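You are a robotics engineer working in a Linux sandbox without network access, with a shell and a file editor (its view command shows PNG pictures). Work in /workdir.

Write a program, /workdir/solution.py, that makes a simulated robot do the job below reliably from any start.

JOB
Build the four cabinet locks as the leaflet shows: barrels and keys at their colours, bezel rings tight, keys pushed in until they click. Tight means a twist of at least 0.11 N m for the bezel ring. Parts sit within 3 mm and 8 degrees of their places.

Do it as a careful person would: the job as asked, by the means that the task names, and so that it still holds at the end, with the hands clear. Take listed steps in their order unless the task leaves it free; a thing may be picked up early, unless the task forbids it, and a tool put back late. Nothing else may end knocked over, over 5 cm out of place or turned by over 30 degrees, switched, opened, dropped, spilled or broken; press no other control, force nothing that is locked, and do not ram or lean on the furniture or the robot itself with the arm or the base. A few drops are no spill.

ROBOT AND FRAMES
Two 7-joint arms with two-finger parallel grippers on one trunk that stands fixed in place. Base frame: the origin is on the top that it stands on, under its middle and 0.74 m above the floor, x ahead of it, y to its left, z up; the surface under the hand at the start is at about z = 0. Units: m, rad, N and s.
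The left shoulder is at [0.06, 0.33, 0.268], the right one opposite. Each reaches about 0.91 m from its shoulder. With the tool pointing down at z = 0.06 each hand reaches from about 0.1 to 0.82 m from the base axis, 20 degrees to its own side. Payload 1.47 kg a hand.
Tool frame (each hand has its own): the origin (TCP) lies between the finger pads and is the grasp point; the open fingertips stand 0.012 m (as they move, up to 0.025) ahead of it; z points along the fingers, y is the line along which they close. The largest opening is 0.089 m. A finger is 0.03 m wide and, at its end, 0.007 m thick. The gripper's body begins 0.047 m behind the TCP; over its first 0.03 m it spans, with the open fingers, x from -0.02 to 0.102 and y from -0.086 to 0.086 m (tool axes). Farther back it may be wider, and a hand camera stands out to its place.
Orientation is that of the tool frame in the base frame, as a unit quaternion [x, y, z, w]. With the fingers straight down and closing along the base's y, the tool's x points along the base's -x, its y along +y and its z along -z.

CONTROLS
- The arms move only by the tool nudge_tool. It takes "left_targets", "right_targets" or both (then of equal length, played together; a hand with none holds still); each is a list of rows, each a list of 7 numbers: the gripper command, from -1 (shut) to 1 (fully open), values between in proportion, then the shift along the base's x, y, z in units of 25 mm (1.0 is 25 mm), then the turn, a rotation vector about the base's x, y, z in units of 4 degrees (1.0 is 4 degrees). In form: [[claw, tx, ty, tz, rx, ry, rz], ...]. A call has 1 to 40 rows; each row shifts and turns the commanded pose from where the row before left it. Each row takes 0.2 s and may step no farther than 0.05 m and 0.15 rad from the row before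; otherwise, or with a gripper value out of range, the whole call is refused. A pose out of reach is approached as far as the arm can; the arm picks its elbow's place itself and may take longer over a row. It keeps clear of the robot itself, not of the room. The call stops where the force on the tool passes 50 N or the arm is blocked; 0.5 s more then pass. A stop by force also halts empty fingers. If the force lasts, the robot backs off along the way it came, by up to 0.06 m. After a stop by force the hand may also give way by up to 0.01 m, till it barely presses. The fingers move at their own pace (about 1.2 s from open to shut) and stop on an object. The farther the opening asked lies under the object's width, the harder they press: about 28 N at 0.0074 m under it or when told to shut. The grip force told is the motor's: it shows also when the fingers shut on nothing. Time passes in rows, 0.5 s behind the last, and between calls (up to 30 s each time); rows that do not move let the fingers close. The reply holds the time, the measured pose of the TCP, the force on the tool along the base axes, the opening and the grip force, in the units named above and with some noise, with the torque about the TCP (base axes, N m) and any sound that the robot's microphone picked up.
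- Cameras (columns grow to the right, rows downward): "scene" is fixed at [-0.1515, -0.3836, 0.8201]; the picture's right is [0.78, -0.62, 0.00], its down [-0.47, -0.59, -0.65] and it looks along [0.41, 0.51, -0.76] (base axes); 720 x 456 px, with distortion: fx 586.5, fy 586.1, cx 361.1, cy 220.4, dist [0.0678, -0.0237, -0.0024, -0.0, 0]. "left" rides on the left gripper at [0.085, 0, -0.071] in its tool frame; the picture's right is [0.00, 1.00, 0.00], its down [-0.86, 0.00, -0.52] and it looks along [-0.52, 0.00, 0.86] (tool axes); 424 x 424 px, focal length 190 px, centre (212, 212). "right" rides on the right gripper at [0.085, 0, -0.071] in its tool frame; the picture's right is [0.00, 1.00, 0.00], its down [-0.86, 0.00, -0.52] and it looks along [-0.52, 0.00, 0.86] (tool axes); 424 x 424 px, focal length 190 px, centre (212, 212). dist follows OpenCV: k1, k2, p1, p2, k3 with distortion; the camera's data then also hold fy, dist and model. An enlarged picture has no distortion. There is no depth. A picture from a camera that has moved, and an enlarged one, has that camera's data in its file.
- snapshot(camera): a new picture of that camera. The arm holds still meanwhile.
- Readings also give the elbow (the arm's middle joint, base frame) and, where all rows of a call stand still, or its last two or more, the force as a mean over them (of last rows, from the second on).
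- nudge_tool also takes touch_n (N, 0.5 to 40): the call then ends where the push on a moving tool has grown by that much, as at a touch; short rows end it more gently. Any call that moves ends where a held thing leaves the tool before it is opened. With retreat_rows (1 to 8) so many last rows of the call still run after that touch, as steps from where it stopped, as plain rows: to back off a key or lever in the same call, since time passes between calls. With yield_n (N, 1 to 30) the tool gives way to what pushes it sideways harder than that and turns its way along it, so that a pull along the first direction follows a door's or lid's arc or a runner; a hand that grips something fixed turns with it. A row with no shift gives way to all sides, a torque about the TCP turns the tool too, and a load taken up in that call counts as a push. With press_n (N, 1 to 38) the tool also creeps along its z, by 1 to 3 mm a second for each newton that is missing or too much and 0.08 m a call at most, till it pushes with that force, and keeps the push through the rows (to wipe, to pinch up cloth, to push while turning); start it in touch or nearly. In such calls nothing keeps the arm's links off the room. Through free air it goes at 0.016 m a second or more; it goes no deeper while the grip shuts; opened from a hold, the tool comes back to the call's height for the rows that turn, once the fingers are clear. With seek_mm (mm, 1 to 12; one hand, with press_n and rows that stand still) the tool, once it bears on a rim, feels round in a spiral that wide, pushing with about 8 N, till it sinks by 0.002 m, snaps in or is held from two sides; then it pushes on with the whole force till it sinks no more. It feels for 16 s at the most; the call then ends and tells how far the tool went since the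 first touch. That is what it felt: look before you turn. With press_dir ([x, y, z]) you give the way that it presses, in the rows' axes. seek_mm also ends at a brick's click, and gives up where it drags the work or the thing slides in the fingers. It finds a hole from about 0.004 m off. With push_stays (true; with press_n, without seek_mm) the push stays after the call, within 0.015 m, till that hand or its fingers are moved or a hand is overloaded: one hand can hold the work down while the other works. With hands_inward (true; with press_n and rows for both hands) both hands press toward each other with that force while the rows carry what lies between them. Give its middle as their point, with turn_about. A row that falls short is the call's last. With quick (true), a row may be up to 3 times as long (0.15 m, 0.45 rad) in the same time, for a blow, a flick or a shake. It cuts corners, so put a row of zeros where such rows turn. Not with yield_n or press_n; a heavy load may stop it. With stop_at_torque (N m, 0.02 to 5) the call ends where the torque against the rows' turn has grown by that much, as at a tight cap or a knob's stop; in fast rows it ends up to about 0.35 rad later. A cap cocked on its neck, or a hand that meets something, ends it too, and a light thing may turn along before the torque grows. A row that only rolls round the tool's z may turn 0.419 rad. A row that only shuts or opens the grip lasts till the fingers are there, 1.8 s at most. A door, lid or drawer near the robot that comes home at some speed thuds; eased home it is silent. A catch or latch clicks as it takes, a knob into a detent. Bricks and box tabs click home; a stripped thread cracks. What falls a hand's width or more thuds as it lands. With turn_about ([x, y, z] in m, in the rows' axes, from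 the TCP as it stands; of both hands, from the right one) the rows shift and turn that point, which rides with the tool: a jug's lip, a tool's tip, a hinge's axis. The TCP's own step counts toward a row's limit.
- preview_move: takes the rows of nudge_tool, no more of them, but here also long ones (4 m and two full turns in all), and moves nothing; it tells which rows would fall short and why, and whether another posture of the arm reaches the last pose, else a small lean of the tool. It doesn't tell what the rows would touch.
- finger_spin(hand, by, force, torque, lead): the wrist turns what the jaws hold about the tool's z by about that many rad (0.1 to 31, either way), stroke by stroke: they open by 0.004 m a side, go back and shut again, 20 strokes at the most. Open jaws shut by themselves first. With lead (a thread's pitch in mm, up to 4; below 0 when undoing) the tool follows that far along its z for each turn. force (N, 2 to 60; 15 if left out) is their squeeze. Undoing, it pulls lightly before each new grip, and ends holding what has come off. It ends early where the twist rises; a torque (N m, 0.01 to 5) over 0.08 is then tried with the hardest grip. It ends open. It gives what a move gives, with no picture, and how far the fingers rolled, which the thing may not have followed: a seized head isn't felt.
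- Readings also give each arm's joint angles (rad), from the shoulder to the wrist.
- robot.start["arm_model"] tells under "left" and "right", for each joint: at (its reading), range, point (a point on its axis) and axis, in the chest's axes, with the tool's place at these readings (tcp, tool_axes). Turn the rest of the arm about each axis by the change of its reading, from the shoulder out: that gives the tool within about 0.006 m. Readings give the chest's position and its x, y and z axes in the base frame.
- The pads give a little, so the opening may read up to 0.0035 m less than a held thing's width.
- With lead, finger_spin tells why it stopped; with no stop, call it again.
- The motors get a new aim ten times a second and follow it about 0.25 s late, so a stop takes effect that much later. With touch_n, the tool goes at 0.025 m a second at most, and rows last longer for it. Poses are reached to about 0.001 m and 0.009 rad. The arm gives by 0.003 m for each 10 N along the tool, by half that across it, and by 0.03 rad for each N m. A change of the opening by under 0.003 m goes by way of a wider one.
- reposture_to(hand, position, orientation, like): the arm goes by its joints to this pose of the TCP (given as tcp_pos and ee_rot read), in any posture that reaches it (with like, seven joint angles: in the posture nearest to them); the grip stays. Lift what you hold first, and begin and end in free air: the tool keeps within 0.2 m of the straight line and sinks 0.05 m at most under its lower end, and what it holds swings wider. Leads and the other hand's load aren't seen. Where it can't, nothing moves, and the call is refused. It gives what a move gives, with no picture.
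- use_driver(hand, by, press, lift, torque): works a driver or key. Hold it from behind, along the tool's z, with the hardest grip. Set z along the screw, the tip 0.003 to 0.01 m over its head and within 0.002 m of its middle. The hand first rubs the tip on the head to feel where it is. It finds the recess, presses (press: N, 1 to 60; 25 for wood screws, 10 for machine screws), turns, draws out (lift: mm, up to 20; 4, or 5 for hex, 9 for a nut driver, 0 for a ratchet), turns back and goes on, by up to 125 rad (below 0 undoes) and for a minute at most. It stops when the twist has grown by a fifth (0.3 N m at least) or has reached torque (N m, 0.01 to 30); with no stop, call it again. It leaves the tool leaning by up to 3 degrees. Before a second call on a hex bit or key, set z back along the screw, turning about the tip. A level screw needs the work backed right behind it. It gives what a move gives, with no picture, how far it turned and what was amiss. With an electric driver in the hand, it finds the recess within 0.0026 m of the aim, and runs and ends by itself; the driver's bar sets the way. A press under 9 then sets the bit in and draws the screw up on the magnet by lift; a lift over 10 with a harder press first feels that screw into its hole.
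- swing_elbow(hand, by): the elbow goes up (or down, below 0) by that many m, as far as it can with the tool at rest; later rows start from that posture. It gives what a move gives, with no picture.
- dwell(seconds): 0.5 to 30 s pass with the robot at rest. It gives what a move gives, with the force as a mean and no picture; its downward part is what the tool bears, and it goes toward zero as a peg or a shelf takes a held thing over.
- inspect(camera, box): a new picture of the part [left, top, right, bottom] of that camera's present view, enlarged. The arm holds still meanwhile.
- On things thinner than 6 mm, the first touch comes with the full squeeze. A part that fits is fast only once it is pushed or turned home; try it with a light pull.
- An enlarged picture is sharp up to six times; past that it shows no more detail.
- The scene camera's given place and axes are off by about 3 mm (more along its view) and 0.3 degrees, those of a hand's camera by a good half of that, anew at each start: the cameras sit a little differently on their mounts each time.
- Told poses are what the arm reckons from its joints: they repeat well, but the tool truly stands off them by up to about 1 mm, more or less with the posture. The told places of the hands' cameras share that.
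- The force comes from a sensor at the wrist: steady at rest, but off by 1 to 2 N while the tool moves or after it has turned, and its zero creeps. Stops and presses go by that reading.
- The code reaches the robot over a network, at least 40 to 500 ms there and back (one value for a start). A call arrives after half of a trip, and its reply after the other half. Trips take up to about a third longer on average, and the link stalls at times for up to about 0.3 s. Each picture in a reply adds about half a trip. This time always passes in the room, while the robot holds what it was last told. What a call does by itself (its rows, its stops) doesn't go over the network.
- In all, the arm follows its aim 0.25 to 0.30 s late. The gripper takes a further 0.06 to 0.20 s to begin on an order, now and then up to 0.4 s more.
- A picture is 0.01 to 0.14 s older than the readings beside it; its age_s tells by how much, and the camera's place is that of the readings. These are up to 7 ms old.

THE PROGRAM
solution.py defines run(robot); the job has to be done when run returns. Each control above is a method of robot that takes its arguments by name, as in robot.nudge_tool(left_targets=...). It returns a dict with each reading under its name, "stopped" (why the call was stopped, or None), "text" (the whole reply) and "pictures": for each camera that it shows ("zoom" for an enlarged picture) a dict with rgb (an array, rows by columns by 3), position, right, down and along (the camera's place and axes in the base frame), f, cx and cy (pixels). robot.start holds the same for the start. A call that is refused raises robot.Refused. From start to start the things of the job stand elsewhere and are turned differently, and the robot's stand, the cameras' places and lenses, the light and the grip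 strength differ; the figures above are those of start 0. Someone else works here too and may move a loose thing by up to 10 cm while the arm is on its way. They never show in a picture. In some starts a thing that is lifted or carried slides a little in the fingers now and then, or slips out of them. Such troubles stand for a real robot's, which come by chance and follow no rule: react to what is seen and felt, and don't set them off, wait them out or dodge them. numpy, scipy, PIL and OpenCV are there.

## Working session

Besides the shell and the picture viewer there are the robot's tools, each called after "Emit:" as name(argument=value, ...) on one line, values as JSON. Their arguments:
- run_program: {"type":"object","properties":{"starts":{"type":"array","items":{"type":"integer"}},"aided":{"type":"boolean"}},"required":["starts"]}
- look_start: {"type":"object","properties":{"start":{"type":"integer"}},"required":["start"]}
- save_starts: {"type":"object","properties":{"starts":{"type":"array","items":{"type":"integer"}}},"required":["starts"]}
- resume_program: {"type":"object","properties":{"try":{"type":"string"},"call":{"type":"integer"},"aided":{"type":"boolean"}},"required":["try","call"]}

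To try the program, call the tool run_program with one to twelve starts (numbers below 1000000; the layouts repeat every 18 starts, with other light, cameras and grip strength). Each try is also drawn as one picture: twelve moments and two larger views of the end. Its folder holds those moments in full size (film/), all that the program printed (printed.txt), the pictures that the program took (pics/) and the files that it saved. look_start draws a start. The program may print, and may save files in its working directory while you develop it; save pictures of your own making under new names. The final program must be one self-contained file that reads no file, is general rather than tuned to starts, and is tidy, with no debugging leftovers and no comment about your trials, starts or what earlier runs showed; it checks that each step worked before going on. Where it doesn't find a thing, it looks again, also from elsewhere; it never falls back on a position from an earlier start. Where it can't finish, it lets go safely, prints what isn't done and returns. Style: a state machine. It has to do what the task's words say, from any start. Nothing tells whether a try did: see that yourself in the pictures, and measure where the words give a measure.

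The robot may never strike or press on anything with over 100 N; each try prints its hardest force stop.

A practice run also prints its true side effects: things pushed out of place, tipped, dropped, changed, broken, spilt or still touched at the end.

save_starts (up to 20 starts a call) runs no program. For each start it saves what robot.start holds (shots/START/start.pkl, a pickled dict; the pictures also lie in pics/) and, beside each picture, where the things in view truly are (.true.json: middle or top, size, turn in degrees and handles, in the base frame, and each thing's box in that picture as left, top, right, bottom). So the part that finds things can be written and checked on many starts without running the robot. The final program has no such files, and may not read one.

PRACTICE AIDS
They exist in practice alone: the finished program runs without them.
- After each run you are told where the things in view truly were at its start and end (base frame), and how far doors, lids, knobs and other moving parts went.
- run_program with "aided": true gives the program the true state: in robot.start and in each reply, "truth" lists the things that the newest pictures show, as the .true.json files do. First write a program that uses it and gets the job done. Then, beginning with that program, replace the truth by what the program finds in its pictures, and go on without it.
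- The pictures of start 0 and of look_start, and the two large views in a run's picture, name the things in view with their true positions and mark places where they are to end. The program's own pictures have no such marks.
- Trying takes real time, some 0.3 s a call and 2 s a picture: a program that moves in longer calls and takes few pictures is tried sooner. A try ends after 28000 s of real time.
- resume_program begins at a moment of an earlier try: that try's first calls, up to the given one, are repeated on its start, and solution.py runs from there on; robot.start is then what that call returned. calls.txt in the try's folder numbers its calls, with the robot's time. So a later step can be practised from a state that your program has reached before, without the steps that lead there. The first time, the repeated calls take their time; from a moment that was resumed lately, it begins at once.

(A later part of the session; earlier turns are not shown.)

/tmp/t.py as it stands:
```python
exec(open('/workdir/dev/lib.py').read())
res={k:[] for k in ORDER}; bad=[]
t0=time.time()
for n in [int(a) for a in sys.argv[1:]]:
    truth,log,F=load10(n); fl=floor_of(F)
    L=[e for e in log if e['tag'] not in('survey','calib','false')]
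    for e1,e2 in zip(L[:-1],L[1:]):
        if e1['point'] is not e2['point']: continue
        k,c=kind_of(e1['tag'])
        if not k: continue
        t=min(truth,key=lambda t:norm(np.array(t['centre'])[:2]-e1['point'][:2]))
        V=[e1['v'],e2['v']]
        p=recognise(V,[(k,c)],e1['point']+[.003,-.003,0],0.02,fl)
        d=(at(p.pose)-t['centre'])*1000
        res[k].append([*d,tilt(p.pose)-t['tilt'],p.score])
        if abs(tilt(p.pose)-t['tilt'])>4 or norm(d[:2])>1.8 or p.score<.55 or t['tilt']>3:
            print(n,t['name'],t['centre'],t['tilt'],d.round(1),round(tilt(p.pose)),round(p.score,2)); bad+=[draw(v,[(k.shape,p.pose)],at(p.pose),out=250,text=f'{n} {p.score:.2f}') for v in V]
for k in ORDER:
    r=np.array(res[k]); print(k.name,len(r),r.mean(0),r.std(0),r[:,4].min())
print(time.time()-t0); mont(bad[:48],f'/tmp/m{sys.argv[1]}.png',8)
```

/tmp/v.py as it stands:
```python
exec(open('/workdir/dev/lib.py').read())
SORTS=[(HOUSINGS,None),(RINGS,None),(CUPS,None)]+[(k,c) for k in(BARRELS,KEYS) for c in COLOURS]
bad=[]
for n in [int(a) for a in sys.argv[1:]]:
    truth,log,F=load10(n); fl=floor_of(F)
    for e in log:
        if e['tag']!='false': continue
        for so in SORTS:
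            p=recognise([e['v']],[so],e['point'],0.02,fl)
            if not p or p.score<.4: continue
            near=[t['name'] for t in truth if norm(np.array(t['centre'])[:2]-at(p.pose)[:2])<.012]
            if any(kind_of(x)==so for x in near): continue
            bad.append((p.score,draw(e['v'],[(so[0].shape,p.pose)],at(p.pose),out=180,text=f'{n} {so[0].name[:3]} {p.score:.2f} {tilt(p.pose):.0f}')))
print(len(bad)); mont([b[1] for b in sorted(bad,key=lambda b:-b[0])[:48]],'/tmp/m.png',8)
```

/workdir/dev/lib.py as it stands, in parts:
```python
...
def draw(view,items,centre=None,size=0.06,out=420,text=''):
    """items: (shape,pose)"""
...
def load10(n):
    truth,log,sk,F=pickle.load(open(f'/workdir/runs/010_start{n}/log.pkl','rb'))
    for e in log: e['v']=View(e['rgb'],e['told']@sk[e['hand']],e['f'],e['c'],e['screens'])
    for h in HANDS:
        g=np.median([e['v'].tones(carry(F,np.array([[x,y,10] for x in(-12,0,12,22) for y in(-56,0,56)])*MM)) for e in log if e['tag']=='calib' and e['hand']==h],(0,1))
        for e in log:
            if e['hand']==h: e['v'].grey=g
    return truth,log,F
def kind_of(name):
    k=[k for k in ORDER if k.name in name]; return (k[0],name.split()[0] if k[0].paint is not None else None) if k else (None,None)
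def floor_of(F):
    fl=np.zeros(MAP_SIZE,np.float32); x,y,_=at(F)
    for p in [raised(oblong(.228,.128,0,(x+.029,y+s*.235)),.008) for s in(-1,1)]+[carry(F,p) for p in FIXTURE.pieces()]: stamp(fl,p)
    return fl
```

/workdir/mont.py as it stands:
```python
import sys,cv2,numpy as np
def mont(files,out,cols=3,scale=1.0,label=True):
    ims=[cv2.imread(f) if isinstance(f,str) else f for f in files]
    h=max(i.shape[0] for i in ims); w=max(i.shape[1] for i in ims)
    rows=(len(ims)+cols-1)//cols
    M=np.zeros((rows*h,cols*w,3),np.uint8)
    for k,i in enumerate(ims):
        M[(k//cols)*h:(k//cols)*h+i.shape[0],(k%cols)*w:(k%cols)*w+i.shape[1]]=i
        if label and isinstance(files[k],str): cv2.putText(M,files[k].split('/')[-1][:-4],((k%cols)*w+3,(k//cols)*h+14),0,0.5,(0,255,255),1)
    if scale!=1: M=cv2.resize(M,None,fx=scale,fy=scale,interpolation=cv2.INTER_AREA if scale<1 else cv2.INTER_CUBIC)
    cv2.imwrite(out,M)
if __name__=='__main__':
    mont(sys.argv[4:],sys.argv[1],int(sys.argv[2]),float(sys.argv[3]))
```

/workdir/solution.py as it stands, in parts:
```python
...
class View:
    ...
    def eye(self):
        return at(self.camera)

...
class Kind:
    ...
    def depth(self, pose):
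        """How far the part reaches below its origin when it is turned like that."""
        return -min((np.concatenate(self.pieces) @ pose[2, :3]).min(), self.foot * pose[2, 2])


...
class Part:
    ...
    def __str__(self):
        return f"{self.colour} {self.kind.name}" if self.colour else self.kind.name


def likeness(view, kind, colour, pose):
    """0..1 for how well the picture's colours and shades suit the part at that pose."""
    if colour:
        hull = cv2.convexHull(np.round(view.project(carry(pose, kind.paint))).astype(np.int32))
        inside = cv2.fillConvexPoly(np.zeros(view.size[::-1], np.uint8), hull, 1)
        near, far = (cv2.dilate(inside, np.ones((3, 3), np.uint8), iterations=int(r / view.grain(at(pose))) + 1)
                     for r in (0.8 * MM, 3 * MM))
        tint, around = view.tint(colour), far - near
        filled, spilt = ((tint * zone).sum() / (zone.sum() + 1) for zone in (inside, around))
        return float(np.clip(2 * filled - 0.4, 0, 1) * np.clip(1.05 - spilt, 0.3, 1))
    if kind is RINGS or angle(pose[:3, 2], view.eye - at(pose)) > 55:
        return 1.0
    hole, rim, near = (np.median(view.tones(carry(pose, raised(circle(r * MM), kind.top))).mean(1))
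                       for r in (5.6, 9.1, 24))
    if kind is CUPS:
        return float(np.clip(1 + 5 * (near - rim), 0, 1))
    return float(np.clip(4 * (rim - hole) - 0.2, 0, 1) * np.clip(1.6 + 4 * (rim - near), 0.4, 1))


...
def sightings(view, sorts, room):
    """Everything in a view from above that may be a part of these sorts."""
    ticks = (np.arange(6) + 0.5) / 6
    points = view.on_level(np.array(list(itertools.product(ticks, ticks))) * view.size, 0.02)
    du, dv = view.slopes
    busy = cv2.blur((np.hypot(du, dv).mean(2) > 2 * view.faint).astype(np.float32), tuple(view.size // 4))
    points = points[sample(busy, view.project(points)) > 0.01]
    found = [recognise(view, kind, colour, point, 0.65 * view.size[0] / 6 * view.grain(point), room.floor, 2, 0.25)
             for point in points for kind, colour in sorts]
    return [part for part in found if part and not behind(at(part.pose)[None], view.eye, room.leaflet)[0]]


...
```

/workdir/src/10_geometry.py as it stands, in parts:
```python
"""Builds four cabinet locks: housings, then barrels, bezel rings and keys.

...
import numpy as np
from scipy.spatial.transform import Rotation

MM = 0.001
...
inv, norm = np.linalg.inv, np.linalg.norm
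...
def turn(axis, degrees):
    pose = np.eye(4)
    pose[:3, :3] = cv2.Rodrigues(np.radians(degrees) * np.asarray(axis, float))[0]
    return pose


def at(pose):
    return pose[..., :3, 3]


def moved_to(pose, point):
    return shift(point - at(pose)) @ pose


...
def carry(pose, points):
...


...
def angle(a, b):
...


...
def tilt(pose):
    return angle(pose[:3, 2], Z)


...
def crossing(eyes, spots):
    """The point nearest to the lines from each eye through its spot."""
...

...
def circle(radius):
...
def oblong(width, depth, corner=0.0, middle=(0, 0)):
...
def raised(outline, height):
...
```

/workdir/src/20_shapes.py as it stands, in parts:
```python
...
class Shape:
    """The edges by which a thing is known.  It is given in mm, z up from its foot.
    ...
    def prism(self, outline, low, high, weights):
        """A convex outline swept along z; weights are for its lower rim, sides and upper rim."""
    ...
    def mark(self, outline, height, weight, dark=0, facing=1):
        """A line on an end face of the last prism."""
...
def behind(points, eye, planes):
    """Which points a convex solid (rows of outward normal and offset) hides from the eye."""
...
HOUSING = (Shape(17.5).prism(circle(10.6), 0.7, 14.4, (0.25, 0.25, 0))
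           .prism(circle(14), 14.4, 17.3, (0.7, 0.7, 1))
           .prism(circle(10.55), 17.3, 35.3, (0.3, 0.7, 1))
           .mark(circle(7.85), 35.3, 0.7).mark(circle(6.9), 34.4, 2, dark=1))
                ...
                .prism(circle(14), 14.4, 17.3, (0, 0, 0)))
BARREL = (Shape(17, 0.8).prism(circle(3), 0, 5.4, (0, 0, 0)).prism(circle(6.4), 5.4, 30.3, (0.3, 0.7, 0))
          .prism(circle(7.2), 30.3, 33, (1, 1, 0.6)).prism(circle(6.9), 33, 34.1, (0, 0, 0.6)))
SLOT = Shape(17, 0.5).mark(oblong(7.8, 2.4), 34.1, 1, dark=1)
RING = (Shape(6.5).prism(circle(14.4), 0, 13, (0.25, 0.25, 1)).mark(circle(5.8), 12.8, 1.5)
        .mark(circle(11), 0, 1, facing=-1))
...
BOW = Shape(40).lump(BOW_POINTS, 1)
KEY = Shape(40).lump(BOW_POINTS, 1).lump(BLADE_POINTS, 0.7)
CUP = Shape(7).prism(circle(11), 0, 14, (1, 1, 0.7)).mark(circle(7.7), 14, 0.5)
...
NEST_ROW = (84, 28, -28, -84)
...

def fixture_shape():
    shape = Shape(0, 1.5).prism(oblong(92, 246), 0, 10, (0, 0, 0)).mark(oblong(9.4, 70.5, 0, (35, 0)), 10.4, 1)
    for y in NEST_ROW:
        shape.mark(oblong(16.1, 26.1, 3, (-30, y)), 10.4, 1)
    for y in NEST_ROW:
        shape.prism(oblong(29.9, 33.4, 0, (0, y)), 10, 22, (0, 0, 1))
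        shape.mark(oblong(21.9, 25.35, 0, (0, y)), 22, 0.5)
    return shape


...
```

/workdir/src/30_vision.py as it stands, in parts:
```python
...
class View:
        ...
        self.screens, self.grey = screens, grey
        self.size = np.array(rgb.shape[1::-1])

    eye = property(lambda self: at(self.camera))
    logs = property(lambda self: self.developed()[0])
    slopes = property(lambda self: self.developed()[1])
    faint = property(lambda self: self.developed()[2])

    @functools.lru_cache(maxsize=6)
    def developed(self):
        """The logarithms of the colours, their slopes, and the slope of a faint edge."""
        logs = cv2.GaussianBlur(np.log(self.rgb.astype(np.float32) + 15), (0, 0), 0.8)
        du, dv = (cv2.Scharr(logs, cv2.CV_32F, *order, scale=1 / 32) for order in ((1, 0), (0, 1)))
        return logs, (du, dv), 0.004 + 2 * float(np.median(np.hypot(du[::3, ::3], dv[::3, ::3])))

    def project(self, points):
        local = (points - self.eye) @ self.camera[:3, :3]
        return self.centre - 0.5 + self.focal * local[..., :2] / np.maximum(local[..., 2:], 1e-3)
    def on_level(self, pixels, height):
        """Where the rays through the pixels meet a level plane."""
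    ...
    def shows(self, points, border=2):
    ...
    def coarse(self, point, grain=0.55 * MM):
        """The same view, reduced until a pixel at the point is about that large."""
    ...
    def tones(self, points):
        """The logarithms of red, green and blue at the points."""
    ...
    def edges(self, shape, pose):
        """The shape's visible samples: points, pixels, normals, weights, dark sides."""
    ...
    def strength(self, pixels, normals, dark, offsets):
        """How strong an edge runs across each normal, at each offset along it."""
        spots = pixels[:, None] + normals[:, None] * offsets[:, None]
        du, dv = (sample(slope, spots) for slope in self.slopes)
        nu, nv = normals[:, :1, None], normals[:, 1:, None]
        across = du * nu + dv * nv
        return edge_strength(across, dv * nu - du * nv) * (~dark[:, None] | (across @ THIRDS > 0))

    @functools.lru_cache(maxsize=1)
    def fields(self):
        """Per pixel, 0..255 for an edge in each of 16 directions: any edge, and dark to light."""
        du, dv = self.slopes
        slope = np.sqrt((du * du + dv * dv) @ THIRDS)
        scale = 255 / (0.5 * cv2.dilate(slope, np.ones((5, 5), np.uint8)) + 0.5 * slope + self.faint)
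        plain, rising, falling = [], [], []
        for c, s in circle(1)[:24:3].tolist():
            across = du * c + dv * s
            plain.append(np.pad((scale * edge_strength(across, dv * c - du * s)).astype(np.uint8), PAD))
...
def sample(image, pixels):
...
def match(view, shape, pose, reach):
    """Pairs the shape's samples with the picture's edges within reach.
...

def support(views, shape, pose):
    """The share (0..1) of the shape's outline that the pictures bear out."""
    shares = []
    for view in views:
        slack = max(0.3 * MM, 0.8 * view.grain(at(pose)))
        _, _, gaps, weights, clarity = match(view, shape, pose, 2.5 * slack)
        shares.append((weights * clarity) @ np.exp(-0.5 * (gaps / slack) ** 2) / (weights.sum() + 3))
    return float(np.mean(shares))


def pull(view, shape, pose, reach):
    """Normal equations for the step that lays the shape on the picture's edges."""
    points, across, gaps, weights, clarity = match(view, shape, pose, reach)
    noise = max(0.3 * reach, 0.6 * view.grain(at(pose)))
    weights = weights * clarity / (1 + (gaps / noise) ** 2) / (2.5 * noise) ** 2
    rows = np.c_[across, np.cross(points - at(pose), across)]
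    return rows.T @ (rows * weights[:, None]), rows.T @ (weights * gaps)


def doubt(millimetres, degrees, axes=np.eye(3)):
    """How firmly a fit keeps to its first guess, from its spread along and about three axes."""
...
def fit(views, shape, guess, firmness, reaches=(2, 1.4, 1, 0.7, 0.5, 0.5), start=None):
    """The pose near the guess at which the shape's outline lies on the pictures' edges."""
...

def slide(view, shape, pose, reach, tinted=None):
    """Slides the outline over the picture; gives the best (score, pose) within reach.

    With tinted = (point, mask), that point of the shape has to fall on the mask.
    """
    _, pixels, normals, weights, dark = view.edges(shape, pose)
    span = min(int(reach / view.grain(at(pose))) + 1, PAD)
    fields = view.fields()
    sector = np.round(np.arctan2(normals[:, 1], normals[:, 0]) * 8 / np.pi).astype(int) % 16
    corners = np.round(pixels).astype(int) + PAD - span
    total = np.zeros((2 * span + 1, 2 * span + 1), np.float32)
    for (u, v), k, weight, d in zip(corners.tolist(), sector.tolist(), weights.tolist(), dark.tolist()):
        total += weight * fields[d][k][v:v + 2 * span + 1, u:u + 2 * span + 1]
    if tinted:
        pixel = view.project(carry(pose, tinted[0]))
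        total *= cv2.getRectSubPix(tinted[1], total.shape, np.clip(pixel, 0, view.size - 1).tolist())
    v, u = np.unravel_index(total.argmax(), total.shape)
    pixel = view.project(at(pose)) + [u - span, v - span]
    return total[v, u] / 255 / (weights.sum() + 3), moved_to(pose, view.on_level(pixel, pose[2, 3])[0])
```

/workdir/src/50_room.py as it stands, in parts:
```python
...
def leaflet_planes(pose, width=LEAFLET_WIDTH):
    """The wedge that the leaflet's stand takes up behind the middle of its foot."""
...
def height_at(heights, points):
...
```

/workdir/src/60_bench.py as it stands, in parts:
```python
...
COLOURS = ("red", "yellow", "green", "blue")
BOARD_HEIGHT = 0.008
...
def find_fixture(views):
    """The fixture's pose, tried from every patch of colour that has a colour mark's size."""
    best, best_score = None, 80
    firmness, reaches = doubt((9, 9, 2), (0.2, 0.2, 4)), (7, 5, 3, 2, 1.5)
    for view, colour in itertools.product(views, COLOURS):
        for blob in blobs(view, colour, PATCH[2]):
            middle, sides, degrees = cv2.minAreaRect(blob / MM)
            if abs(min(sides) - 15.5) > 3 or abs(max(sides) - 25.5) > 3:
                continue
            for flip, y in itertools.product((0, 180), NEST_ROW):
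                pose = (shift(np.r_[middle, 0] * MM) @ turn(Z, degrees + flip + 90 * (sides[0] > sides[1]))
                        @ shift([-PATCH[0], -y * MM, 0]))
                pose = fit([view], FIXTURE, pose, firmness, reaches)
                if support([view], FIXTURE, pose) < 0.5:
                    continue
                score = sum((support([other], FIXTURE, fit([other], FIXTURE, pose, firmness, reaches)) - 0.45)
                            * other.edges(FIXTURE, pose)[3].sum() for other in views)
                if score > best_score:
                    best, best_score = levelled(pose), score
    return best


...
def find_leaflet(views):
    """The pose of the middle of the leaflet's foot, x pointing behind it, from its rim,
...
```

View /tmp/m.png

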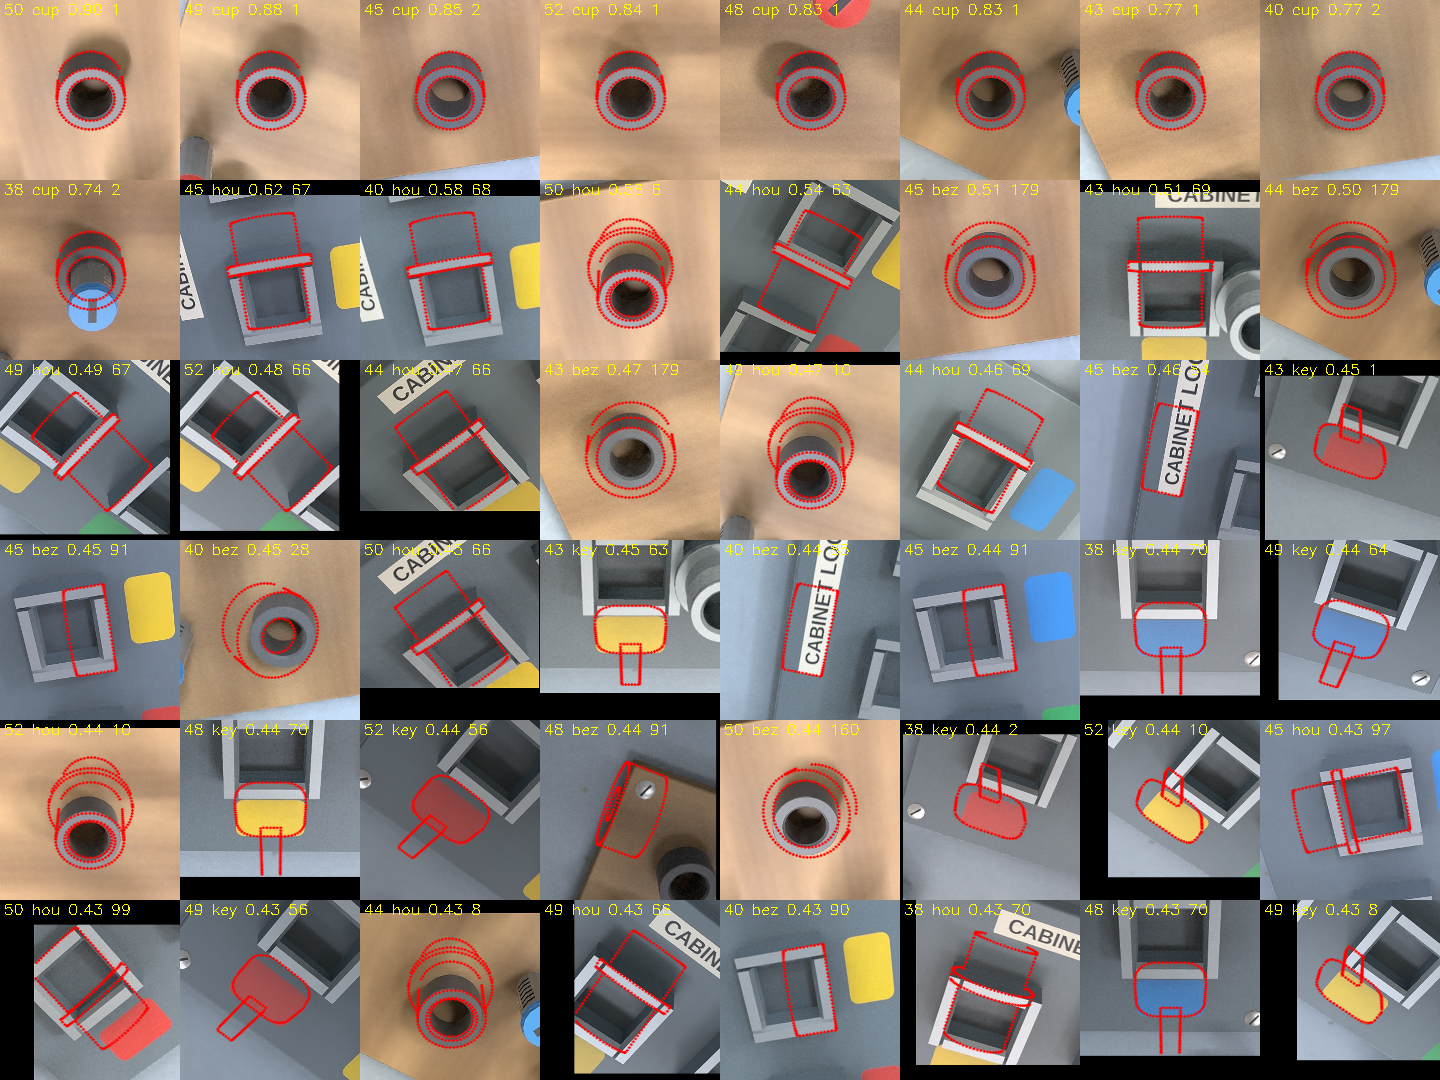

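```bash
cd /workdir && cat > src/70_parts.py <<'EOF'
# ---------------------------------------------------------------------------- the parts

def leaning(lean, step=15, spin=0):
    """A part's orientations when it leans that far, to every side."""
    return [turn(Z, way) @ turn(Y, lean) @ turn(Z, spin) for way in range(0, 360, step)]


class Kind:
    """A sort of part.

    rests: groups of orientations in which it may lie, the upright ones first;
    ends: its foot and top along z, in mm; paint: points of its coloured piece;
    usual: how much of its outline normally shows.
    """

    def __init__(self, name, shape, ends, usual, rests, paint=None):
        self.name, self.shape, self.usual, self.rests, self.paint = name, shape, usual, rests, paint
        self.foot, self.top = np.array(ends) * MM
        self.pieces = shape.pieces()

    def depth(self, pose):
        """How far the part reaches below its origin when it is turned like that."""
        return -min((np.concatenate(self.pieces) @ pose[2, :3]).min(), self.foot * pose[2, 2])


UPRIGHT = [np.eye(4)]
HOUSINGS = Kind("housing", HOUSING, (-17.5, 17.8), 150, [UPRIGHT, leaning(20, 45), leaning(72), leaning(100)])
BARRELS = Kind("barrel", BARREL, (-17, 17), 95, [UPRIGHT, leaning(25, 45), leaning(68), leaning(88), leaning(108)],
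               np.concatenate(BARREL.pieces()[2:]))
RINGS = Kind("bezel ring", RING, (-6.5, 6.5), 135,
             [UPRIGHT, leaning(22, 45), leaning(90), leaning(158, 45) + [turn(Y, 180)]])
KEYS = Kind("key", KEY, (-40, 11), 100,
            [leaning(0)[:12], leaning(25, 30, 90), leaning(65, 15, 90), leaning(88, 15, 90), leaning(105, 15, 90)],
            BOW.pieces()[0])
CUPS = Kind("cup", CUP, (-7, 7), 70, [UPRIGHT])
ORDER = (HOUSINGS, BARRELS, RINGS, KEYS)


class Part:
    def __init__(self, kind, colour, pose, score=0.0):
        self.kind, self.colour, self.pose, self.score = kind, colour, pose, score

    @property
    def sort(self):
        return self.kind, self.colour

    def pieces(self):
        return [carry(self.pose, piece) for piece in self.kind.pieces]

    def __str__(self):
        return f"{self.colour} {self.kind.name}" if self.colour else self.kind.name


def likeness(view, kind, colour, pose):
    """0..1 for how well the picture's colours and shades suit the part at that pose."""
    if colour:
        hull = cv2.convexHull(np.round(view.project(carry(pose, kind.paint))).astype(np.int32))
        inside = cv2.fillConvexPoly(np.zeros(view.size[::-1], np.uint8), hull, 1)
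        near, far = (cv2.dilate(inside, np.ones((3, 3), np.uint8), iterations=int(r / view.grain(at(pose))) + 1)
                     for r in (0.8 * MM, 3 * MM))
        tint, around = view.tint(colour), far - near
        filled, spilt = ((tint * zone).sum() / (zone.sum() + 1) for zone in (inside, around))
        return float(np.clip(2 * filled - 0.2, 0, 1) * np.clip(1.25 - spilt, 0.3, 1))
    if kind is RINGS or angle(pose[:3, 2], view.eye - at(pose)) > 55:
        return 1.0
    hole, rim, near = (np.median(view.tones(carry(pose, raised(circle(r * MM), kind.top))).mean(1))
                       for r in (5.6, 9.1, 24))
    if kind is CUPS:
        return float(np.clip(1 + 5 * (near - rim), 0, 1))
    return float(np.clip(4 * (rim - hole) - 0.2, 0, 1) * np.clip(1.6 + 4 * (rim - near), 0.4, 1))


def paint_mask(view, kind, colour):
    return colour and (kind.paint.mean(0), np.minimum(1, 3 * cv2.blur(view.tint(colour), (9, 9))))


class Finder:
    """Finds parts in views of one spot.  Edges of the known (shape, pose) pairs count for little."""

    def __init__(self, views, floor, known=()):
        self.views, self.floor = views, floor
        self.explained = [np.concatenate([np.zeros((0, 4))] + [np.hstack(view.edges(shape, pose)[1:3])
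                                                               for shape, pose in known]) for view in views]

    def rate(self, kind, colour, pose):
        """0..1 for how well the views bear out that such a part is at this pose."""
        scores = [support(view, kind.shape, pose, explained) * likeness(view, kind, colour, pose)
                  * min(1, 0.4 + 0.6 * view.edges(kind.shape, pose)[3].sum() / kind.usual)
                  for view, explained in zip(self.views, self.explained)]
        return (np.mean(scores) + min(scores)) / 2

    def refine(self, kind, colour, pose):
        """Fits a rough pose to the views; gives the part with its score."""
        firmness, small = doubt((6, 6, 4), (10, 10, 10)), [view.coarse(at(pose)) for view in self.views]
        if len(small) > 1:
            spots = [at(slide(view, kind.shape, pose, 0.012, paint_mask(view, kind, colour))[1]) for view in small]
            pose = moved_to(pose, crossing([view.eye for view in small], spots))
        found = fit(small, kind.shape, pose, firmness, (3, 2.2, 1.6, 1.2))
        if small != self.views:
            found = fit(self.views, kind.shape, pose, firmness, (1.2, 0.9, 0.7, 0.5, 0.5), found)
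        return Part(kind, colour, found, self.rate(kind, colour, found))

    def guess(self, view, kind, colour, rests, point, reach):
        """The rough pose, out of these orientations, that suits a view best near a point; or None."""
        small = view.coarse(point)
        tinted = paint_mask(small, kind, colour)
        side = 2 * int((reach + 0.02) / small.grain(point))
        middle = np.clip(small.project(point), 0, small.size - 1).tolist()
        if tinted and cv2.getRectSubPix(tinted[1], (side, side), middle).max() < 0.8:
            return None
        score, pose = max((slide(small, kind.shape, moved_to(rest, point), reach, tinted) for rest in rests),
                          key=lambda match: match[0])
        holder = BOARD_HEIGHT if kind is KEYS and tilt(pose) < 30 else 0
        level = np.clip(height_at(self.floor, at(pose)), holder, 0.01) + kind.depth(pose)
        return moved_to(pose, view.on_level(view.project(at(pose)), level)[0]) if score > 0.22 else None

    def candidates(self, sorts, point, reach, groups=slice(None)):
        """Parts of these sorts that may be near the point, the likeliest first."""
        parts = [self.refine(kind, colour, pose)
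                 for kind, colour in sorts for view in self.views for rests in kind.rests[groups]
                 for pose in [self.guess(view, kind, colour, rests, point, reach)] if pose is not None]
        return sorted(parts, key=lambda part: -part.score - 0.04 * (tilt(part.pose) < 6))

    def sightings(self, sorts, groups):
        """Everything in a view from above that may be a part of these sorts."""
        view, ticks = self.views[0], (np.arange(6) + 0.5) / 6
        points = view.on_level(np.array(list(itertools.product(ticks, ticks))) * view.size, 0.02)
        busy = cv2.blur((np.hypot(*view.slopes).mean(2) > 2 * view.faint).astype(np.float32), tuple(view.size // 4))
        return [part for point in points[sample(busy, view.project(points)) > 0.01]
                for part in self.candidates(sorts, point, 0.11 * view.size[0] * view.grain(point), groups)]


EOF
python - <<'EOF'
p='/workdir/src/30_vision.py'; s=open(p).read()
a=s.index('def support'); b=s.index('def pull')
s=s[:a]+'''def support(view, shape, pose, explained=()):
    """The share (0..1) of the shape's outline that the picture bears out.

    Where it runs along explained edges (rows of pixel and normal), it gets a low share.
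    """
    grain = view.grain(at(pose))
    slack = max(0.3 * MM, 0.8 * grain)
    points, across, gaps, weights, clarity = match(view, shape, pose, 2.5 * slack)
    shares = clarity * np.exp(-0.5 * (gaps / slack) ** 2)
    if len(explained) and len(points):
        near = cdist(view.project(points), explained[:, :2]) < 1.2 * MM / grain + 1.5
        parallel = abs(across @ view.camera[:3, :2] @ explained[:, 2:].T) > 0.93
        shares = np.where((near & parallel).any(1), 0.3 * shares, shares)
    return float(weights @ shares / (weights.sum() + 3))


'''+s[b:]
s=s.replace("@functools.lru_cache(maxsize=1)\n    def fields","@functools.lru_cache(maxsize=2)\n    def fields")
open(p,'w').write(s)
p='/workdir/src/10_geometry.py'; s=open(p).read()
s=s.replace("from scipy.spatial.transform","from scipy.spatial.distance import cdist\nfrom scipy.spatial.transform")
open(p,'w').write(s)
p='/workdir/src/60_bench.py'; s=open(p).read()
s=s.replace("support([view],","support(view,").replace("support([other],","support(other,")
open(p,'w').write(s)
p='/workdir/src/20_shapes.py'; s=open(p).read()
a=s.index('def fixture_shape')
s=s[:a]+'''def with_nest(shape, y, faint=0):
    return (shape.prism(oblong(29.9, 33.4, 0, (0, y)), 10, 22, (faint, 0, 1))
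            .mark(oblong(21.9, 25.35, 0, (0, y)), 22, 0.5).mark(oblong(19, 22.5, 0, (0, y)), 21, faint))


def fixture_shape(faint):
    """The plate with its label, colour marks and nests; faint is the weight of its lesser edges."""
    shape = Shape(0, 1.5).prism(oblong(92, 246), 0, 10, (faint, 0, faint))
    shape.mark(oblong(9.4, 70.5, 0, (35, 0)), 10.4, 1)
    for y in NEST_ROW:
        shape.mark(oblong(16.1, 26.1, 3, (-30, y)), 10.4, 1)
    for y in NEST_ROW:
        with_nest(shape, y, faint)
    return shape


NEST = with_nest(Shape(22), 0)
FIXTURE, WHOLE_FIXTURE = fixture_shape(0), fixture_shape(1)


'''
open(p,'w').write(s)
EOF
sed -i 's/p=recognise(V,\[(k,c)\],e1\[.point.\]+\[.003,-.003,0\],0.02,fl)/p=Finder(V,fl,[(WHOLE_FIXTURE,F)]).candidates([(k,c)],e1["point"]+[.003,-.003,0],0.02)[0]/' /tmp/t.py
sed -i "s/p=recognise(\[e\['v'\]\],\[so\],e\['point'\],0.02,fl)/p=(Finder([e['v']],fl,[(WHOLE_FIXTURE,F)]).candidates([so],e['point'],0.02)+[None])[0]/; s/p.score<.4/p.score<.3 or so[0] is CUPS or norm(e['point']-at(F))>.15/" /tmp/v.py
(python /tmp/t.py 38 43 45 48 52 > /tmp/o1 & python /tmp/v.py 38 40 43 44 45 48 49 50 52; wait; cat /tmp/o1)
```

```text
1
38 blue key [0.303, -0.216, 0.033] 1 [-1.8  0.  15.3] 1 0.58
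38 yellow barrel [0.21, -0.124, 0.025] 0 [-2.2  0.1  0.1] 0 0.69
38 lock housing [0.328, 0.002, 0.013] 100 [-1.5 -0.6  1.1] 100 0.63
43 bezel ring [0.209, 0.198, 0.011] 20 [0.4 0.7 0.5] 19 0.86
45 yellow key [0.407, -0.316, 0.033] 1 [-0.9 -0.2 15.3] 1 0.55
45 green key [0.245, -0.316, 0.033] 1 [-1.2 -0.1 14.7] 3 0.51
45 blue key [0.353, -0.316, 0.033] 1 [-0.8 -0.3 15.5] 1 0.55
45 lock housing [0.263, 0.09, 0.015] 73 [-1.1 -0.6  0.6] 73 0.46
48 blue barrel [0.318, -0.152, 0.007] 88 [ 1.9 -3.3 -3.5] 70 0.31
48 lock housing [0.077, 0.217, 0.018] 0 [-0.3  0.4 -4.2] 2 0.53
52 blue key [0.353, -0.316, 0.033] 1 [ 0.3  1.2 14.8] 1 0.52
52 bezel ring [0.451, 0.165, 0.011] 20 [ 0.1 -0.   0.4] 19 0.81
housing 20 [-0.489   0.0946 -0.4954  0.4859  0.7278] [0.5223 0.6057 0.9902 0.3625 0.0952] 0.45882527712532084
barrel 20 [-0.6273 -0.2487  0.2832 -0.6535  0.6466] [0.8598 0.9575 0.9146 3.9056 0.0856] 0.31463866104118443
bezel ring 20 [-0.2725  0.1679 -0.015   0.6765  0.8655] [0.4449 0.4662 0.295  0.6741 0.0345] 0.7963955911069847
key 20 [-0.7099  0.0598 15.3317  0.4085  0.5804] [0.663  0.6664 0.3671 0.5186 0.0325] 0.5138808266557505
41.53236484527588
```

View /tmp/m.png

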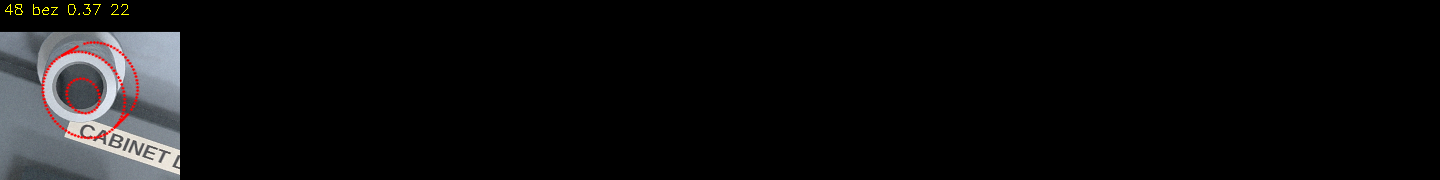

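```bash
cd /workdir && cat > /tmp/a.py <<'EOF'
exec(open('/workdir/dev/lib.py').read())
truth,log,F=load10(48); fl=floor_of(F)
E=[e for e in log if e['tag']=='blue barrel']; V=[e['v'] for e in E]; P=E[0]['point']
print([v.eye-P for v in V])
f=Finder(V,fl); ims=[]
for v in V:
    ims.append(draw(v,[],P,out=300)); ims.append(cv2.resize(np.dstack([v.tint('blue')*255]*3).astype(np.uint8),(300,300)))
    g=f.guess(v,BARRELS,'blue',BARRELS.rests[3],P,.02); p=f.refine(BARRELS,'blue',g)
    ims+=[draw(v,[(BARREL,g)],P,out=300),draw(v,[(BARREL,p.pose)],P,out=300,text=f'{p.score:.2f} {tilt(p.pose):.0f} {likeness(v,BARRELS,"blue",p.pose):.2f}')]
mont(ims,'/tmp/m.png',4)
EOF
python /tmp/a.py
```

```text
[array([ 0.0825, -0.0012,  0.171 ]), array([0.0151, 0.0811, 0.1713])]
```

View /tmp/m.png

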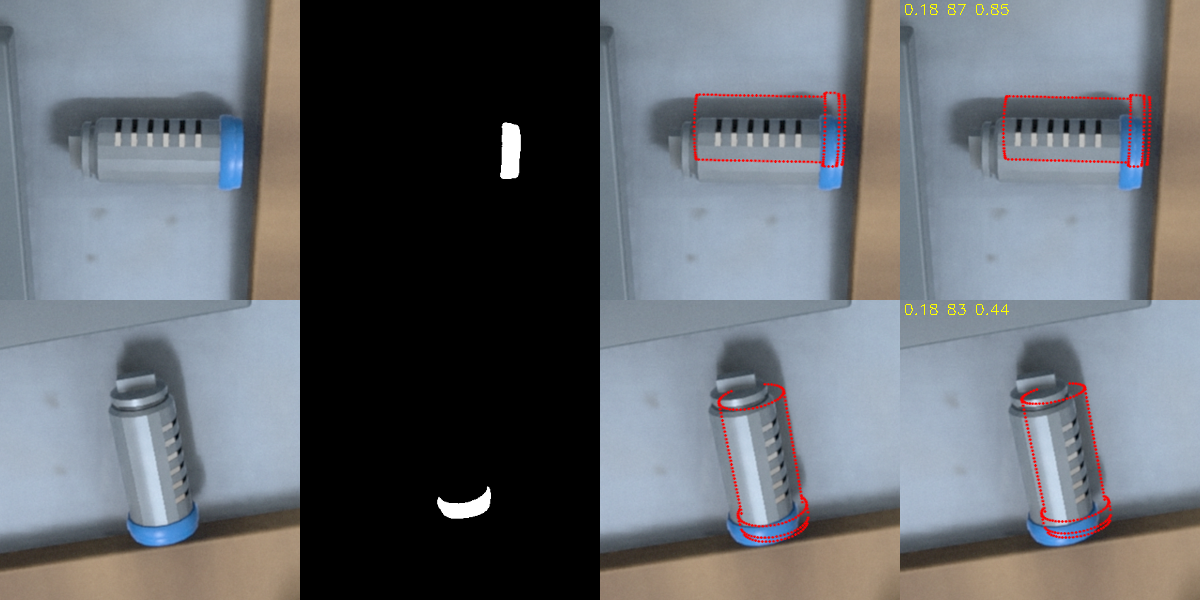

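```bash
cd /workdir && python - <<'EOF'
p='/workdir/src/30_vision.py'; s=open(p).read()
a=s.index('    if tinted:\n'); b=s.index('    v, u = np.unravel_index')
s=s[:a]+'''    if colour:
        spots = view.project(carry(pose, paint))
        middle, radius = spots.mean(0), int(np.ptp(spots, axis=0).max() / 1.6) + 1
        stencil = silhouette(spots - middle + radius, (2 * radius + 1,) * 2).astype(np.float32)
        filled = cv2.matchTemplate(view.tint_around(colour, middle, span + radius), stencil, cv2.TM_CCORR)
        total *= np.minimum(1, 1.25 * filled / stencil.sum())
'''+s[b:]
s=s.replace('def slide(view, shape, pose, reach, tinted=None):','''def silhouette(pixels, size):
    return cv2.fillConvexPoly(np.zeros(size, np.uint8), cv2.convexHull(np.round(pixels).astype(np.int32)), 1)


def slide(view, shape, pose, reach, colour=None, paint=None):''')
s=s.replace("    With tinted = (point, mask), that point of the shape has to fall on the mask.","    With a colour, the piece spanned by the points of paint has to have it.")
s=s.replace('''    @functools.lru_cache(maxsize=6)
    def masks''','''    def tint_around(self, colour, pixel, radius):
        return cv2.getRectSubPix(self.tint(colour), (2 * radius + 1,) * 2, np.clip(pixel, 0, self.size - 1).tolist())

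    @functools.lru_cache(maxsize=6)
    def masks''')
open(p,'w').write(s)
p='/workdir/src/70_parts.py'; s=open(p).read()
a=s.index('def paint_mask'); b=s.index('class Finder')
s=s[:a]+s[b:]
s=s.replace("0.012, paint_mask(view, kind, colour))","0.012, colour, kind.paint)")
a=s.index('        tinted = paint_mask'); b=s.index('            return None\n        score')
s=s[:a]+"        if colour and small.tint_around(colour, small.project(point), int((reach + 0.02) / small.grain(point))).sum() < 15:\n"+s[b:]
s=s.replace("reach, tinted)","reach, colour, kind.paint)")
a=s.index("        hull = cv2.convexHull(np.round(view"); b=s.index("        near, far = ")
s=s[:a]+"        inside = silhouette(view.project(carry(pose, kind.paint)), view.size[::-1])\n"+s[b:]
open(p,'w').write(s)
EOF
cat > /tmp/v.py <<'EOF'
exec(open('/workdir/dev/lib.py').read())
SORTS=[(HOUSINGS,None),(RINGS,None),(CUPS,None)]+[(k,c) for k in(BARRELS,KEYS) for c in COLOURS]
for n in [int(a) for a in sys.argv[1:]]:
    truth,log,F=load10(n); fl=floor_of(F); t0=time.time()
    V=[e['v'] for e in log if e['tag']=='survey']; L=leaflet_planes(find_leaflet(V))
    C=[p for v in V for p in Finder([v],fl,[(WHOLE_FIXTURE,F)]).sightings(SORTS,slice(1)) if not behind(at(p.pose)[None],v.eye,L)[0]]
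    C.sort(key=lambda p:-p.score); K=[]
    for p in C:
        if p.score>.25 and not any(norm((at(p.pose)-at(q.pose))[:2])<.016 and {p.kind,q.kind}!={CUPS,BARRELS} for q in K): K.append(p)
    out=[];seen=[]
    for p in K:
        near=[t for t in truth if norm(np.array(t['centre'])[:2]-at(p.pose)[:2])<.014]
        seen+=near
        out.append(f"{p.kind.name[:3]}{p.score*100:.0f}"+('' if any(kind_of(t['name'])==p.sort for t in near) or p.kind is CUPS else '?' if near else f'!{(at(p.pose)-at(F))[:2].round(2)}'))
    print(n,round(time.time()-t0),' '.join(out),'MISSED',[(t['name'],t['centre'],t['tilt']) for t in truth if t not in seen and kind_of(t['name'])[0]])
    print('  cups',[((at(p.pose)-at(F))[:2]*1000).round().tolist() for p in K if p.kind is CUPS])
EOF
(python /tmp/t.py 40 48 > /tmp/o1; python /tmp/v.py 38 40 43 44 >> /tmp/o1) & python /tmp/v.py 45 48 49 50 52; wait; cat /tmp/o1
```

```text
45 11 bez86 bez84 bez84 bez83 cup70 hou68 cup67 cup66 bar66 bar64 key62 bar61 bar61 hou60 cup59 key58 hou57 key50 key49 cup45 cup39 bez39? cup37 cup35 cup35 bez34![-0.29  0.07] cup34 bez33![-0.33  0.38] cup32 cup29 bez29![-0.32  0.03] cup26 cup26 cup26 cup26 bez25![ 0.06 -0.18] bez25![0.   0.03] cup25 MISSED []
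  cups [[112.0, -205.0], [-51.0, -205.0], [3.0, -205.0], [57.0, -205.0], [-287.0, 34.0], [-254.0, 52.0], [-76.0, -174.0], [-105.0, -39.0], [69.0, -150.0], [-75.0, 176.0], [134.0, -175.0], [-182.0, 395.0], [-182.0, -269.0], [-96.0, -71.0], [-308.0, -249.0], [139.0, 291.0], [-1.0, -78.0]]
48 11 bez88 bez84 cup80 bez77 bez74 cup73 cup71 hou70 bar68 bar67 hou67 cup64 key64 cup64 key64 hou62 key59 key59 bar55 cup45 cup41 cup40 cup38 cup35 cup35 cup35 cup34 cup33 bez31![-0.32  0.33] cup30 cup30 cup29 bez29![-0.31 -0.02] bez28![-0.33 -0.32] bez28![-0.26 -0.02] cup28 cup27 bez26![0.03 0.01] cup26 bez25![-0.    0.03] MISSED []
  cups [[-140.0, -30.0], [-51.0, -206.0], [112.0, -206.0], [58.0, -207.0], [3.0, -207.0], [-284.0, -16.0], [-74.0, -178.0], [-251.0, 0.0], [-73.0, -122.0], [-339.0, -17.0], [-200.0, -281.0], [-281.0, 21.0], [-180.0, 343.0], [-308.0, -302.0], [-79.0, 175.0], [84.0, -183.0], [20.0, -157.0], [139.0, -178.0], [-184.0, 360.0], [138.0, 174.0]]
49 12 bez95 bez94 bez92 bez87 hou77 cup77 cup75 hou75 cup74 bar73 cup73 cup70 cup69 bar67 bar66 key65 key65 key61 key60 bar60 cup54 cup50 cup42 cup41 cup41 cup39 cup37 cup35 cup34 bez34![-0.33 -0.07] cup33 bez32![-0.32  0.28] bez31![ 0.03 -0.02] cup31 bez31![-0.2   0.23] cup30 cup30 bez30![0.03 0.03] bez30![0.   0.02] cup29 cup29 cup28 bez28![-0.26 -0.07] cup27 bez27![ 0.   -0.09] cup27 cup26 key25![ 0.23 -0.09] MISSED []
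  cups [[110.0, -207.0], [2.0, -207.0], [57.0, -207.0], [-52.0, -207.0], [140.0, 16.0], [-146.0, -18.0], [72.0, -232.0], [-286.0, -32.0], [-253.0, -49.0], [66.0, 309.0], [6.0, -113.0], [-75.0, -178.0], [-201.0, -333.0], [-178.0, -370.0], [-256.0, -29.0], [-295.0, -68.0], [-185.0, 253.0], [-78.0, 175.0], [138.0, -178.0], [-0.0, -33.0], [-177.0, 271.0], [138.0, 181.0], [139.0, -287.0], [1.0, 83.0], [-213.0, 226.0]]
50 13 bez95 bez91 bez89 hou80 cup79 hou79 hou78 bez78 cup77 cup77 hou72 cup72 bar70 bar68 bar68 bar67 key62 key62 key60 key58 cup52 cup43 cup41 cup41 cup40 cup39 cup36 cup35 bez34![-0.26  0.08] cup33 bez33![-0.33 -0.22] cup33 bez32![-0.    0.03] cup32 cup32 cup32 cup31 cup30 bez30![-0.31  0.08] cup29 cup29 cup29 cup28 cup28 cup28 cup27 cup27 bez27![-0.2   0.39] bez27![-0.    0.08] bez26![-0.34  0.12] bez25![0.03 0.03] MISSED []
  cups [[59.0, -205.0], [113.0, -205.0], [4.0, -206.0], [-50.0, -206.0], [-285.0, 83.0], [-284.0, 120.0], [-74.0, 179.0], [-251.0, 101.0], [-120.0, -138.0], [-79.0, -176.0], [-73.0, -128.0], [-327.0, 432.0], [159.0, 5.0], [-181.0, 444.0], [-201.0, -183.0], [90.0, -78.0], [2.0, -81.0], [91.0, 291.0], [-312.0, -208.0], [-184.0, 460.0], [183.0, -261.0], [-336.0, 102.0], [135.0, 181.0], [140.0, -177.0], [-221.0, -171.0], [38.0, 123.0], [-254.0, 123.0]]
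52 14 bez87 bez84 bez81 hou73 hou71 cup71 bar71 bar71 key69 bez69 bar66 hou65 key65 hou64 cup60 cup57 cup56 key55 key53 bar51 cup50 cup47 cup42 cup37 cup37 bez35![-0.33 -0.27] cup34 cup34 bez32![-0.32  0.03] bez32![ 0.14 -0.17] bez31![-0.32  0.38] cup31 cup30 cup30 cup29 cup29 key29![ 0.21 -0.17] bez28![-0.26  0.03] cup28 cup27 key27![ 0.21 -0.2 ] cup27 cup27 key27![ 0.21 -0.24] bez27![0.13 0.29] cup26 bez26![0.04 0.03] MISSED []
  cups [[112.0, -204.0], [3.0, -205.0], [-51.0, -205.0], [57.0, -204.0], [-285.0, 71.0], [-74.0, -174.0], [-252.0, 51.0], [-75.0, 178.0], [156.0, -105.0], [-343.0, 69.0], [-112.0, -107.0], [68.0, -182.0], [-181.0, 374.0], [74.0, -215.0], [-201.0, 337.0], [-255.0, 73.0], [-336.0, 30.0], [5.0, -81.0], [4.0, 27.0], [139.0, -283.0], [-202.0, -233.0]]
40 green barrel [0.467, -0.23, 0.007] 88 [-2.3 -0.4  0.5] 87 0.69
40 red barrel [0.376, -0.108, 0.017] 0 [-1.9 -0.6 -0.2] 0 0.7
40 lock housing [0.113, 0.147, 0.018] 0 [-1.7 -0.6 -0.6] 0 0.86
40 bezel ring [0.202, 0.212, 0.011] 21 [-1.6 -0.1  0.2] 20 0.89
48 blue barrel [0.318, -0.152, 0.007] 88 [ 2.1 -2.5 -2.9] 74 0.32
48 lock housing [0.077, 0.217, 0.018] 0 [-0.3  0.4 -4.2] 2 0.53
housing 8 [-0.8741 -0.3347 -1.168   0.6442  0.766 ] [0.5423 0.413  1.1839 0.4265 0.0955] 0.5268964798559872
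barrel 8 [-0.8181 -0.8871 -0.1169 -1.7143  0.6462] [1.2963 0.7286 1.0844 4.6663 0.1248] 0.32116739038029907
bezel ring 8 [-0.1458 -0.0813 -0.0361  0.6446  0.8612] [0.8572 0.4158 0.2203 0.6082 0.0348] 0.8042658540360607
key 8 [-0.9778 -0.5211 15.367   0.6519  0.6215] [0.5314 0.3978 0.2403 0.1693 0.0166] 0.5988962070499928
17.1575665473938
38 13 bez88 bez85 bez83 bez79 cup78 cup76 hou73 hou72 cup70 hou68 bar68 key67 bar66 bar65 key64 bar64 cup61 key59 key57 cup46 cup45 cup41 cup40 cup36 cup36 cup34 cup34 bez33![-0.28  0.28] bez32![-0.21 -0.07] bez32? cup32 bez29![-0.28 -0.37] key29![ 0.24 -0.06] cup28 cup28 cup28 cup28 cup28 bez27![-0.   -0.28] bez27![-0.13 -0.38] cup27 bez26![-0.21 -0.02] cup26 bez26![ 0.13 -0.29] cup26 bez26![-0.27 -0.07] cup26 cup25 MISSED []
  cups [[110.0, -205.0], [-51.0, -206.0], [56.0, -206.0], [2.0, -205.0], [-236.0, -30.0], [137.0, -128.0], [-203.0, -50.0], [74.0, -45.0], [91.0, -133.0], [135.0, 286.0], [-165.0, -327.0], [-132.0, 294.0], [-75.0, 174.0], [-111.0, -43.0], [-259.0, -353.0], [88.0, 175.0], [-74.0, -290.0], [138.0, 181.0], [-152.0, 237.0], [4.0, 82.0], [5.0, -26.0], [140.0, -180.0], [38.0, 24.0]]
40 12 bez84 bez84 bez83 bez81 cup75 cup73 hou72 cup72 bar71 hou68 cup67 bar66 cup66 hou66 key65 bar63 key63 key59 key54 cup49 cup46 cup39 cup36 cup35 cup35 cup34 bez32![-0.32 -0.02] cup31 bez30![-0.26 -0.02] cup29 cup29 cup29 bez29![-0.    0.08] cup29 bez29![-0.08  0.17] bez27![-0.26  0.02] bez27![ 0.14 -0.17] bez27![ 0.06 -0.25] cup27 bez27![-0.32  0.01] cup26 cup26 MISSED []
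  cups [[-53.0, -205.0], [111.0, -207.0], [-185.0, 150.0], [56.0, -207.0], [2.0, -207.0], [-285.0, -17.0], [175.0, -229.0], [-253.0, -1.0], [-282.0, 19.0], [-330.0, 332.0], [-168.0, -85.0], [78.0, -109.0], [-182.0, 344.0], [-80.0, -177.0], [-202.0, -282.0], [87.0, 227.0], [-222.0, -272.0], [-308.0, -298.0], [133.0, 174.0], [-182.0, -319.0]]
43 12 bez77 bez77 bez73 cup72 hou70 bar69 cup68 bar68 cup66 cup66 bar66 bez65 hou64 bar63 hou61 hou61 key60 key52 key52 key51 cup41 cup38 cup37 bez35![-0.33  0.43] cup35 cup35 cup35 cup35 cup32 cup32 cup32 cup31 bez29![-0.32  0.08] key29![ 0.22 -0.08] cup28 cup27 cup27 key26![ 0.21 -0.15] cup26 bez26![-0.26  0.13] key26![ 0.22 -0.11] cup26 MISSED []
  cups [[112.0, -205.0], [-51.0, -205.0], [57.0, -205.0], [3.0, -205.0], [-253.0, 101.0], [-281.0, 119.0], [-344.0, 119.0], [25.0, -119.0], [-344.0, 84.0], [-78.0, -177.0], [76.0, -97.0], [-183.0, 444.0], [-75.0, 177.0], [-195.0, -187.0], [166.0, -211.0], [-180.0, -219.0], [138.0, 292.0], [-250.0, 594.0], [135.0, 181.0], [-309.0, -207.0]]
44 14 bez84 bez75 hou70 bez69 bez69 cup69 cup67 hou66 key63 cup62 hou62 key62 bar62 bar60![-0.15 -0.  ] cup59 bar58 bar56 key55 key52 cup47 cup43 cup41 cup38 cup34 cup33 bez31![ 0.   -0.02] cup31 cup30 cup29 bez28![-0.21 -0.07] cup28 cup28 bez28![-0.28  0.28] cup27 cup27 key27![ 0.24 -0.11] cup26 bez25![-0.15  0.24] MISSED []
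  cups [[-51.0, -206.0], [111.0, -205.0], [-100.0, 114.0], [2.0, -205.0], [56.0, -205.0], [-205.0, -50.0], [-238.0, -30.0], [-245.0, -67.0], [-151.0, -5.0], [136.0, -176.0], [-133.0, 296.0], [-150.0, -332.0], [-76.0, 174.0], [137.0, 287.0], [135.0, -288.0], [-259.0, -354.0], [4.0, 83.0], [-73.0, -291.0]]
```

```bash
cd /workdir && python - <<'EOF'
p='/workdir/src/20_shapes.py'; s=open(p).read()
s=s.replace('''BARREL = (Shape(17, 0.8).prism(circle(3), 0, 5.4, (0, 0, 0)).prism(circle(6.4), 5.4, 30.3, (0.3, 0.7, 0))
''','''BARREL = (Shape(17, 0.8).prism(circle(5.5), 2.8, 4, (0.7, 0, 0)).prism(circle(6.4), 5.4, 30.3, (0.7, 0.6, 0))
''')
open(p,'w').write(s)
EOF
cat > /tmp/a.py <<'EOF'
exec(open('/workdir/dev/lib.py').read())
ims=[]
for n,c in((48,'blue'),(40,'green')):
  truth,log,F=load10(n); fl=floor_of(F)
  E=[e for e in log if e['tag']==c+' barrel']; V=[e['v'] for e in E]; P=E[0]['point']
  f=Finder(V,fl)
  for v in V:
    g=f.guess(v,BARRELS,c,BARRELS.rests[3],P,.02); p=f.refine(BARRELS,c,g); b=f.candidates([(BARRELS,c)],P,.02)[0]
    ims+=[draw(v,[(BARREL,g)],P,out=300)]+[draw(v,[(BARREL,p.pose)],P,out=300,text=f'{p.score:.2f} {tilt(p.pose):.0f} {likeness(v,BARRELS,c,p.pose):.2f}') for p in (p,b)]
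mont(ims,'/tmp/m.png',6,.8)
EOF
python /tmp/a.py
```

```text
(no output)
```

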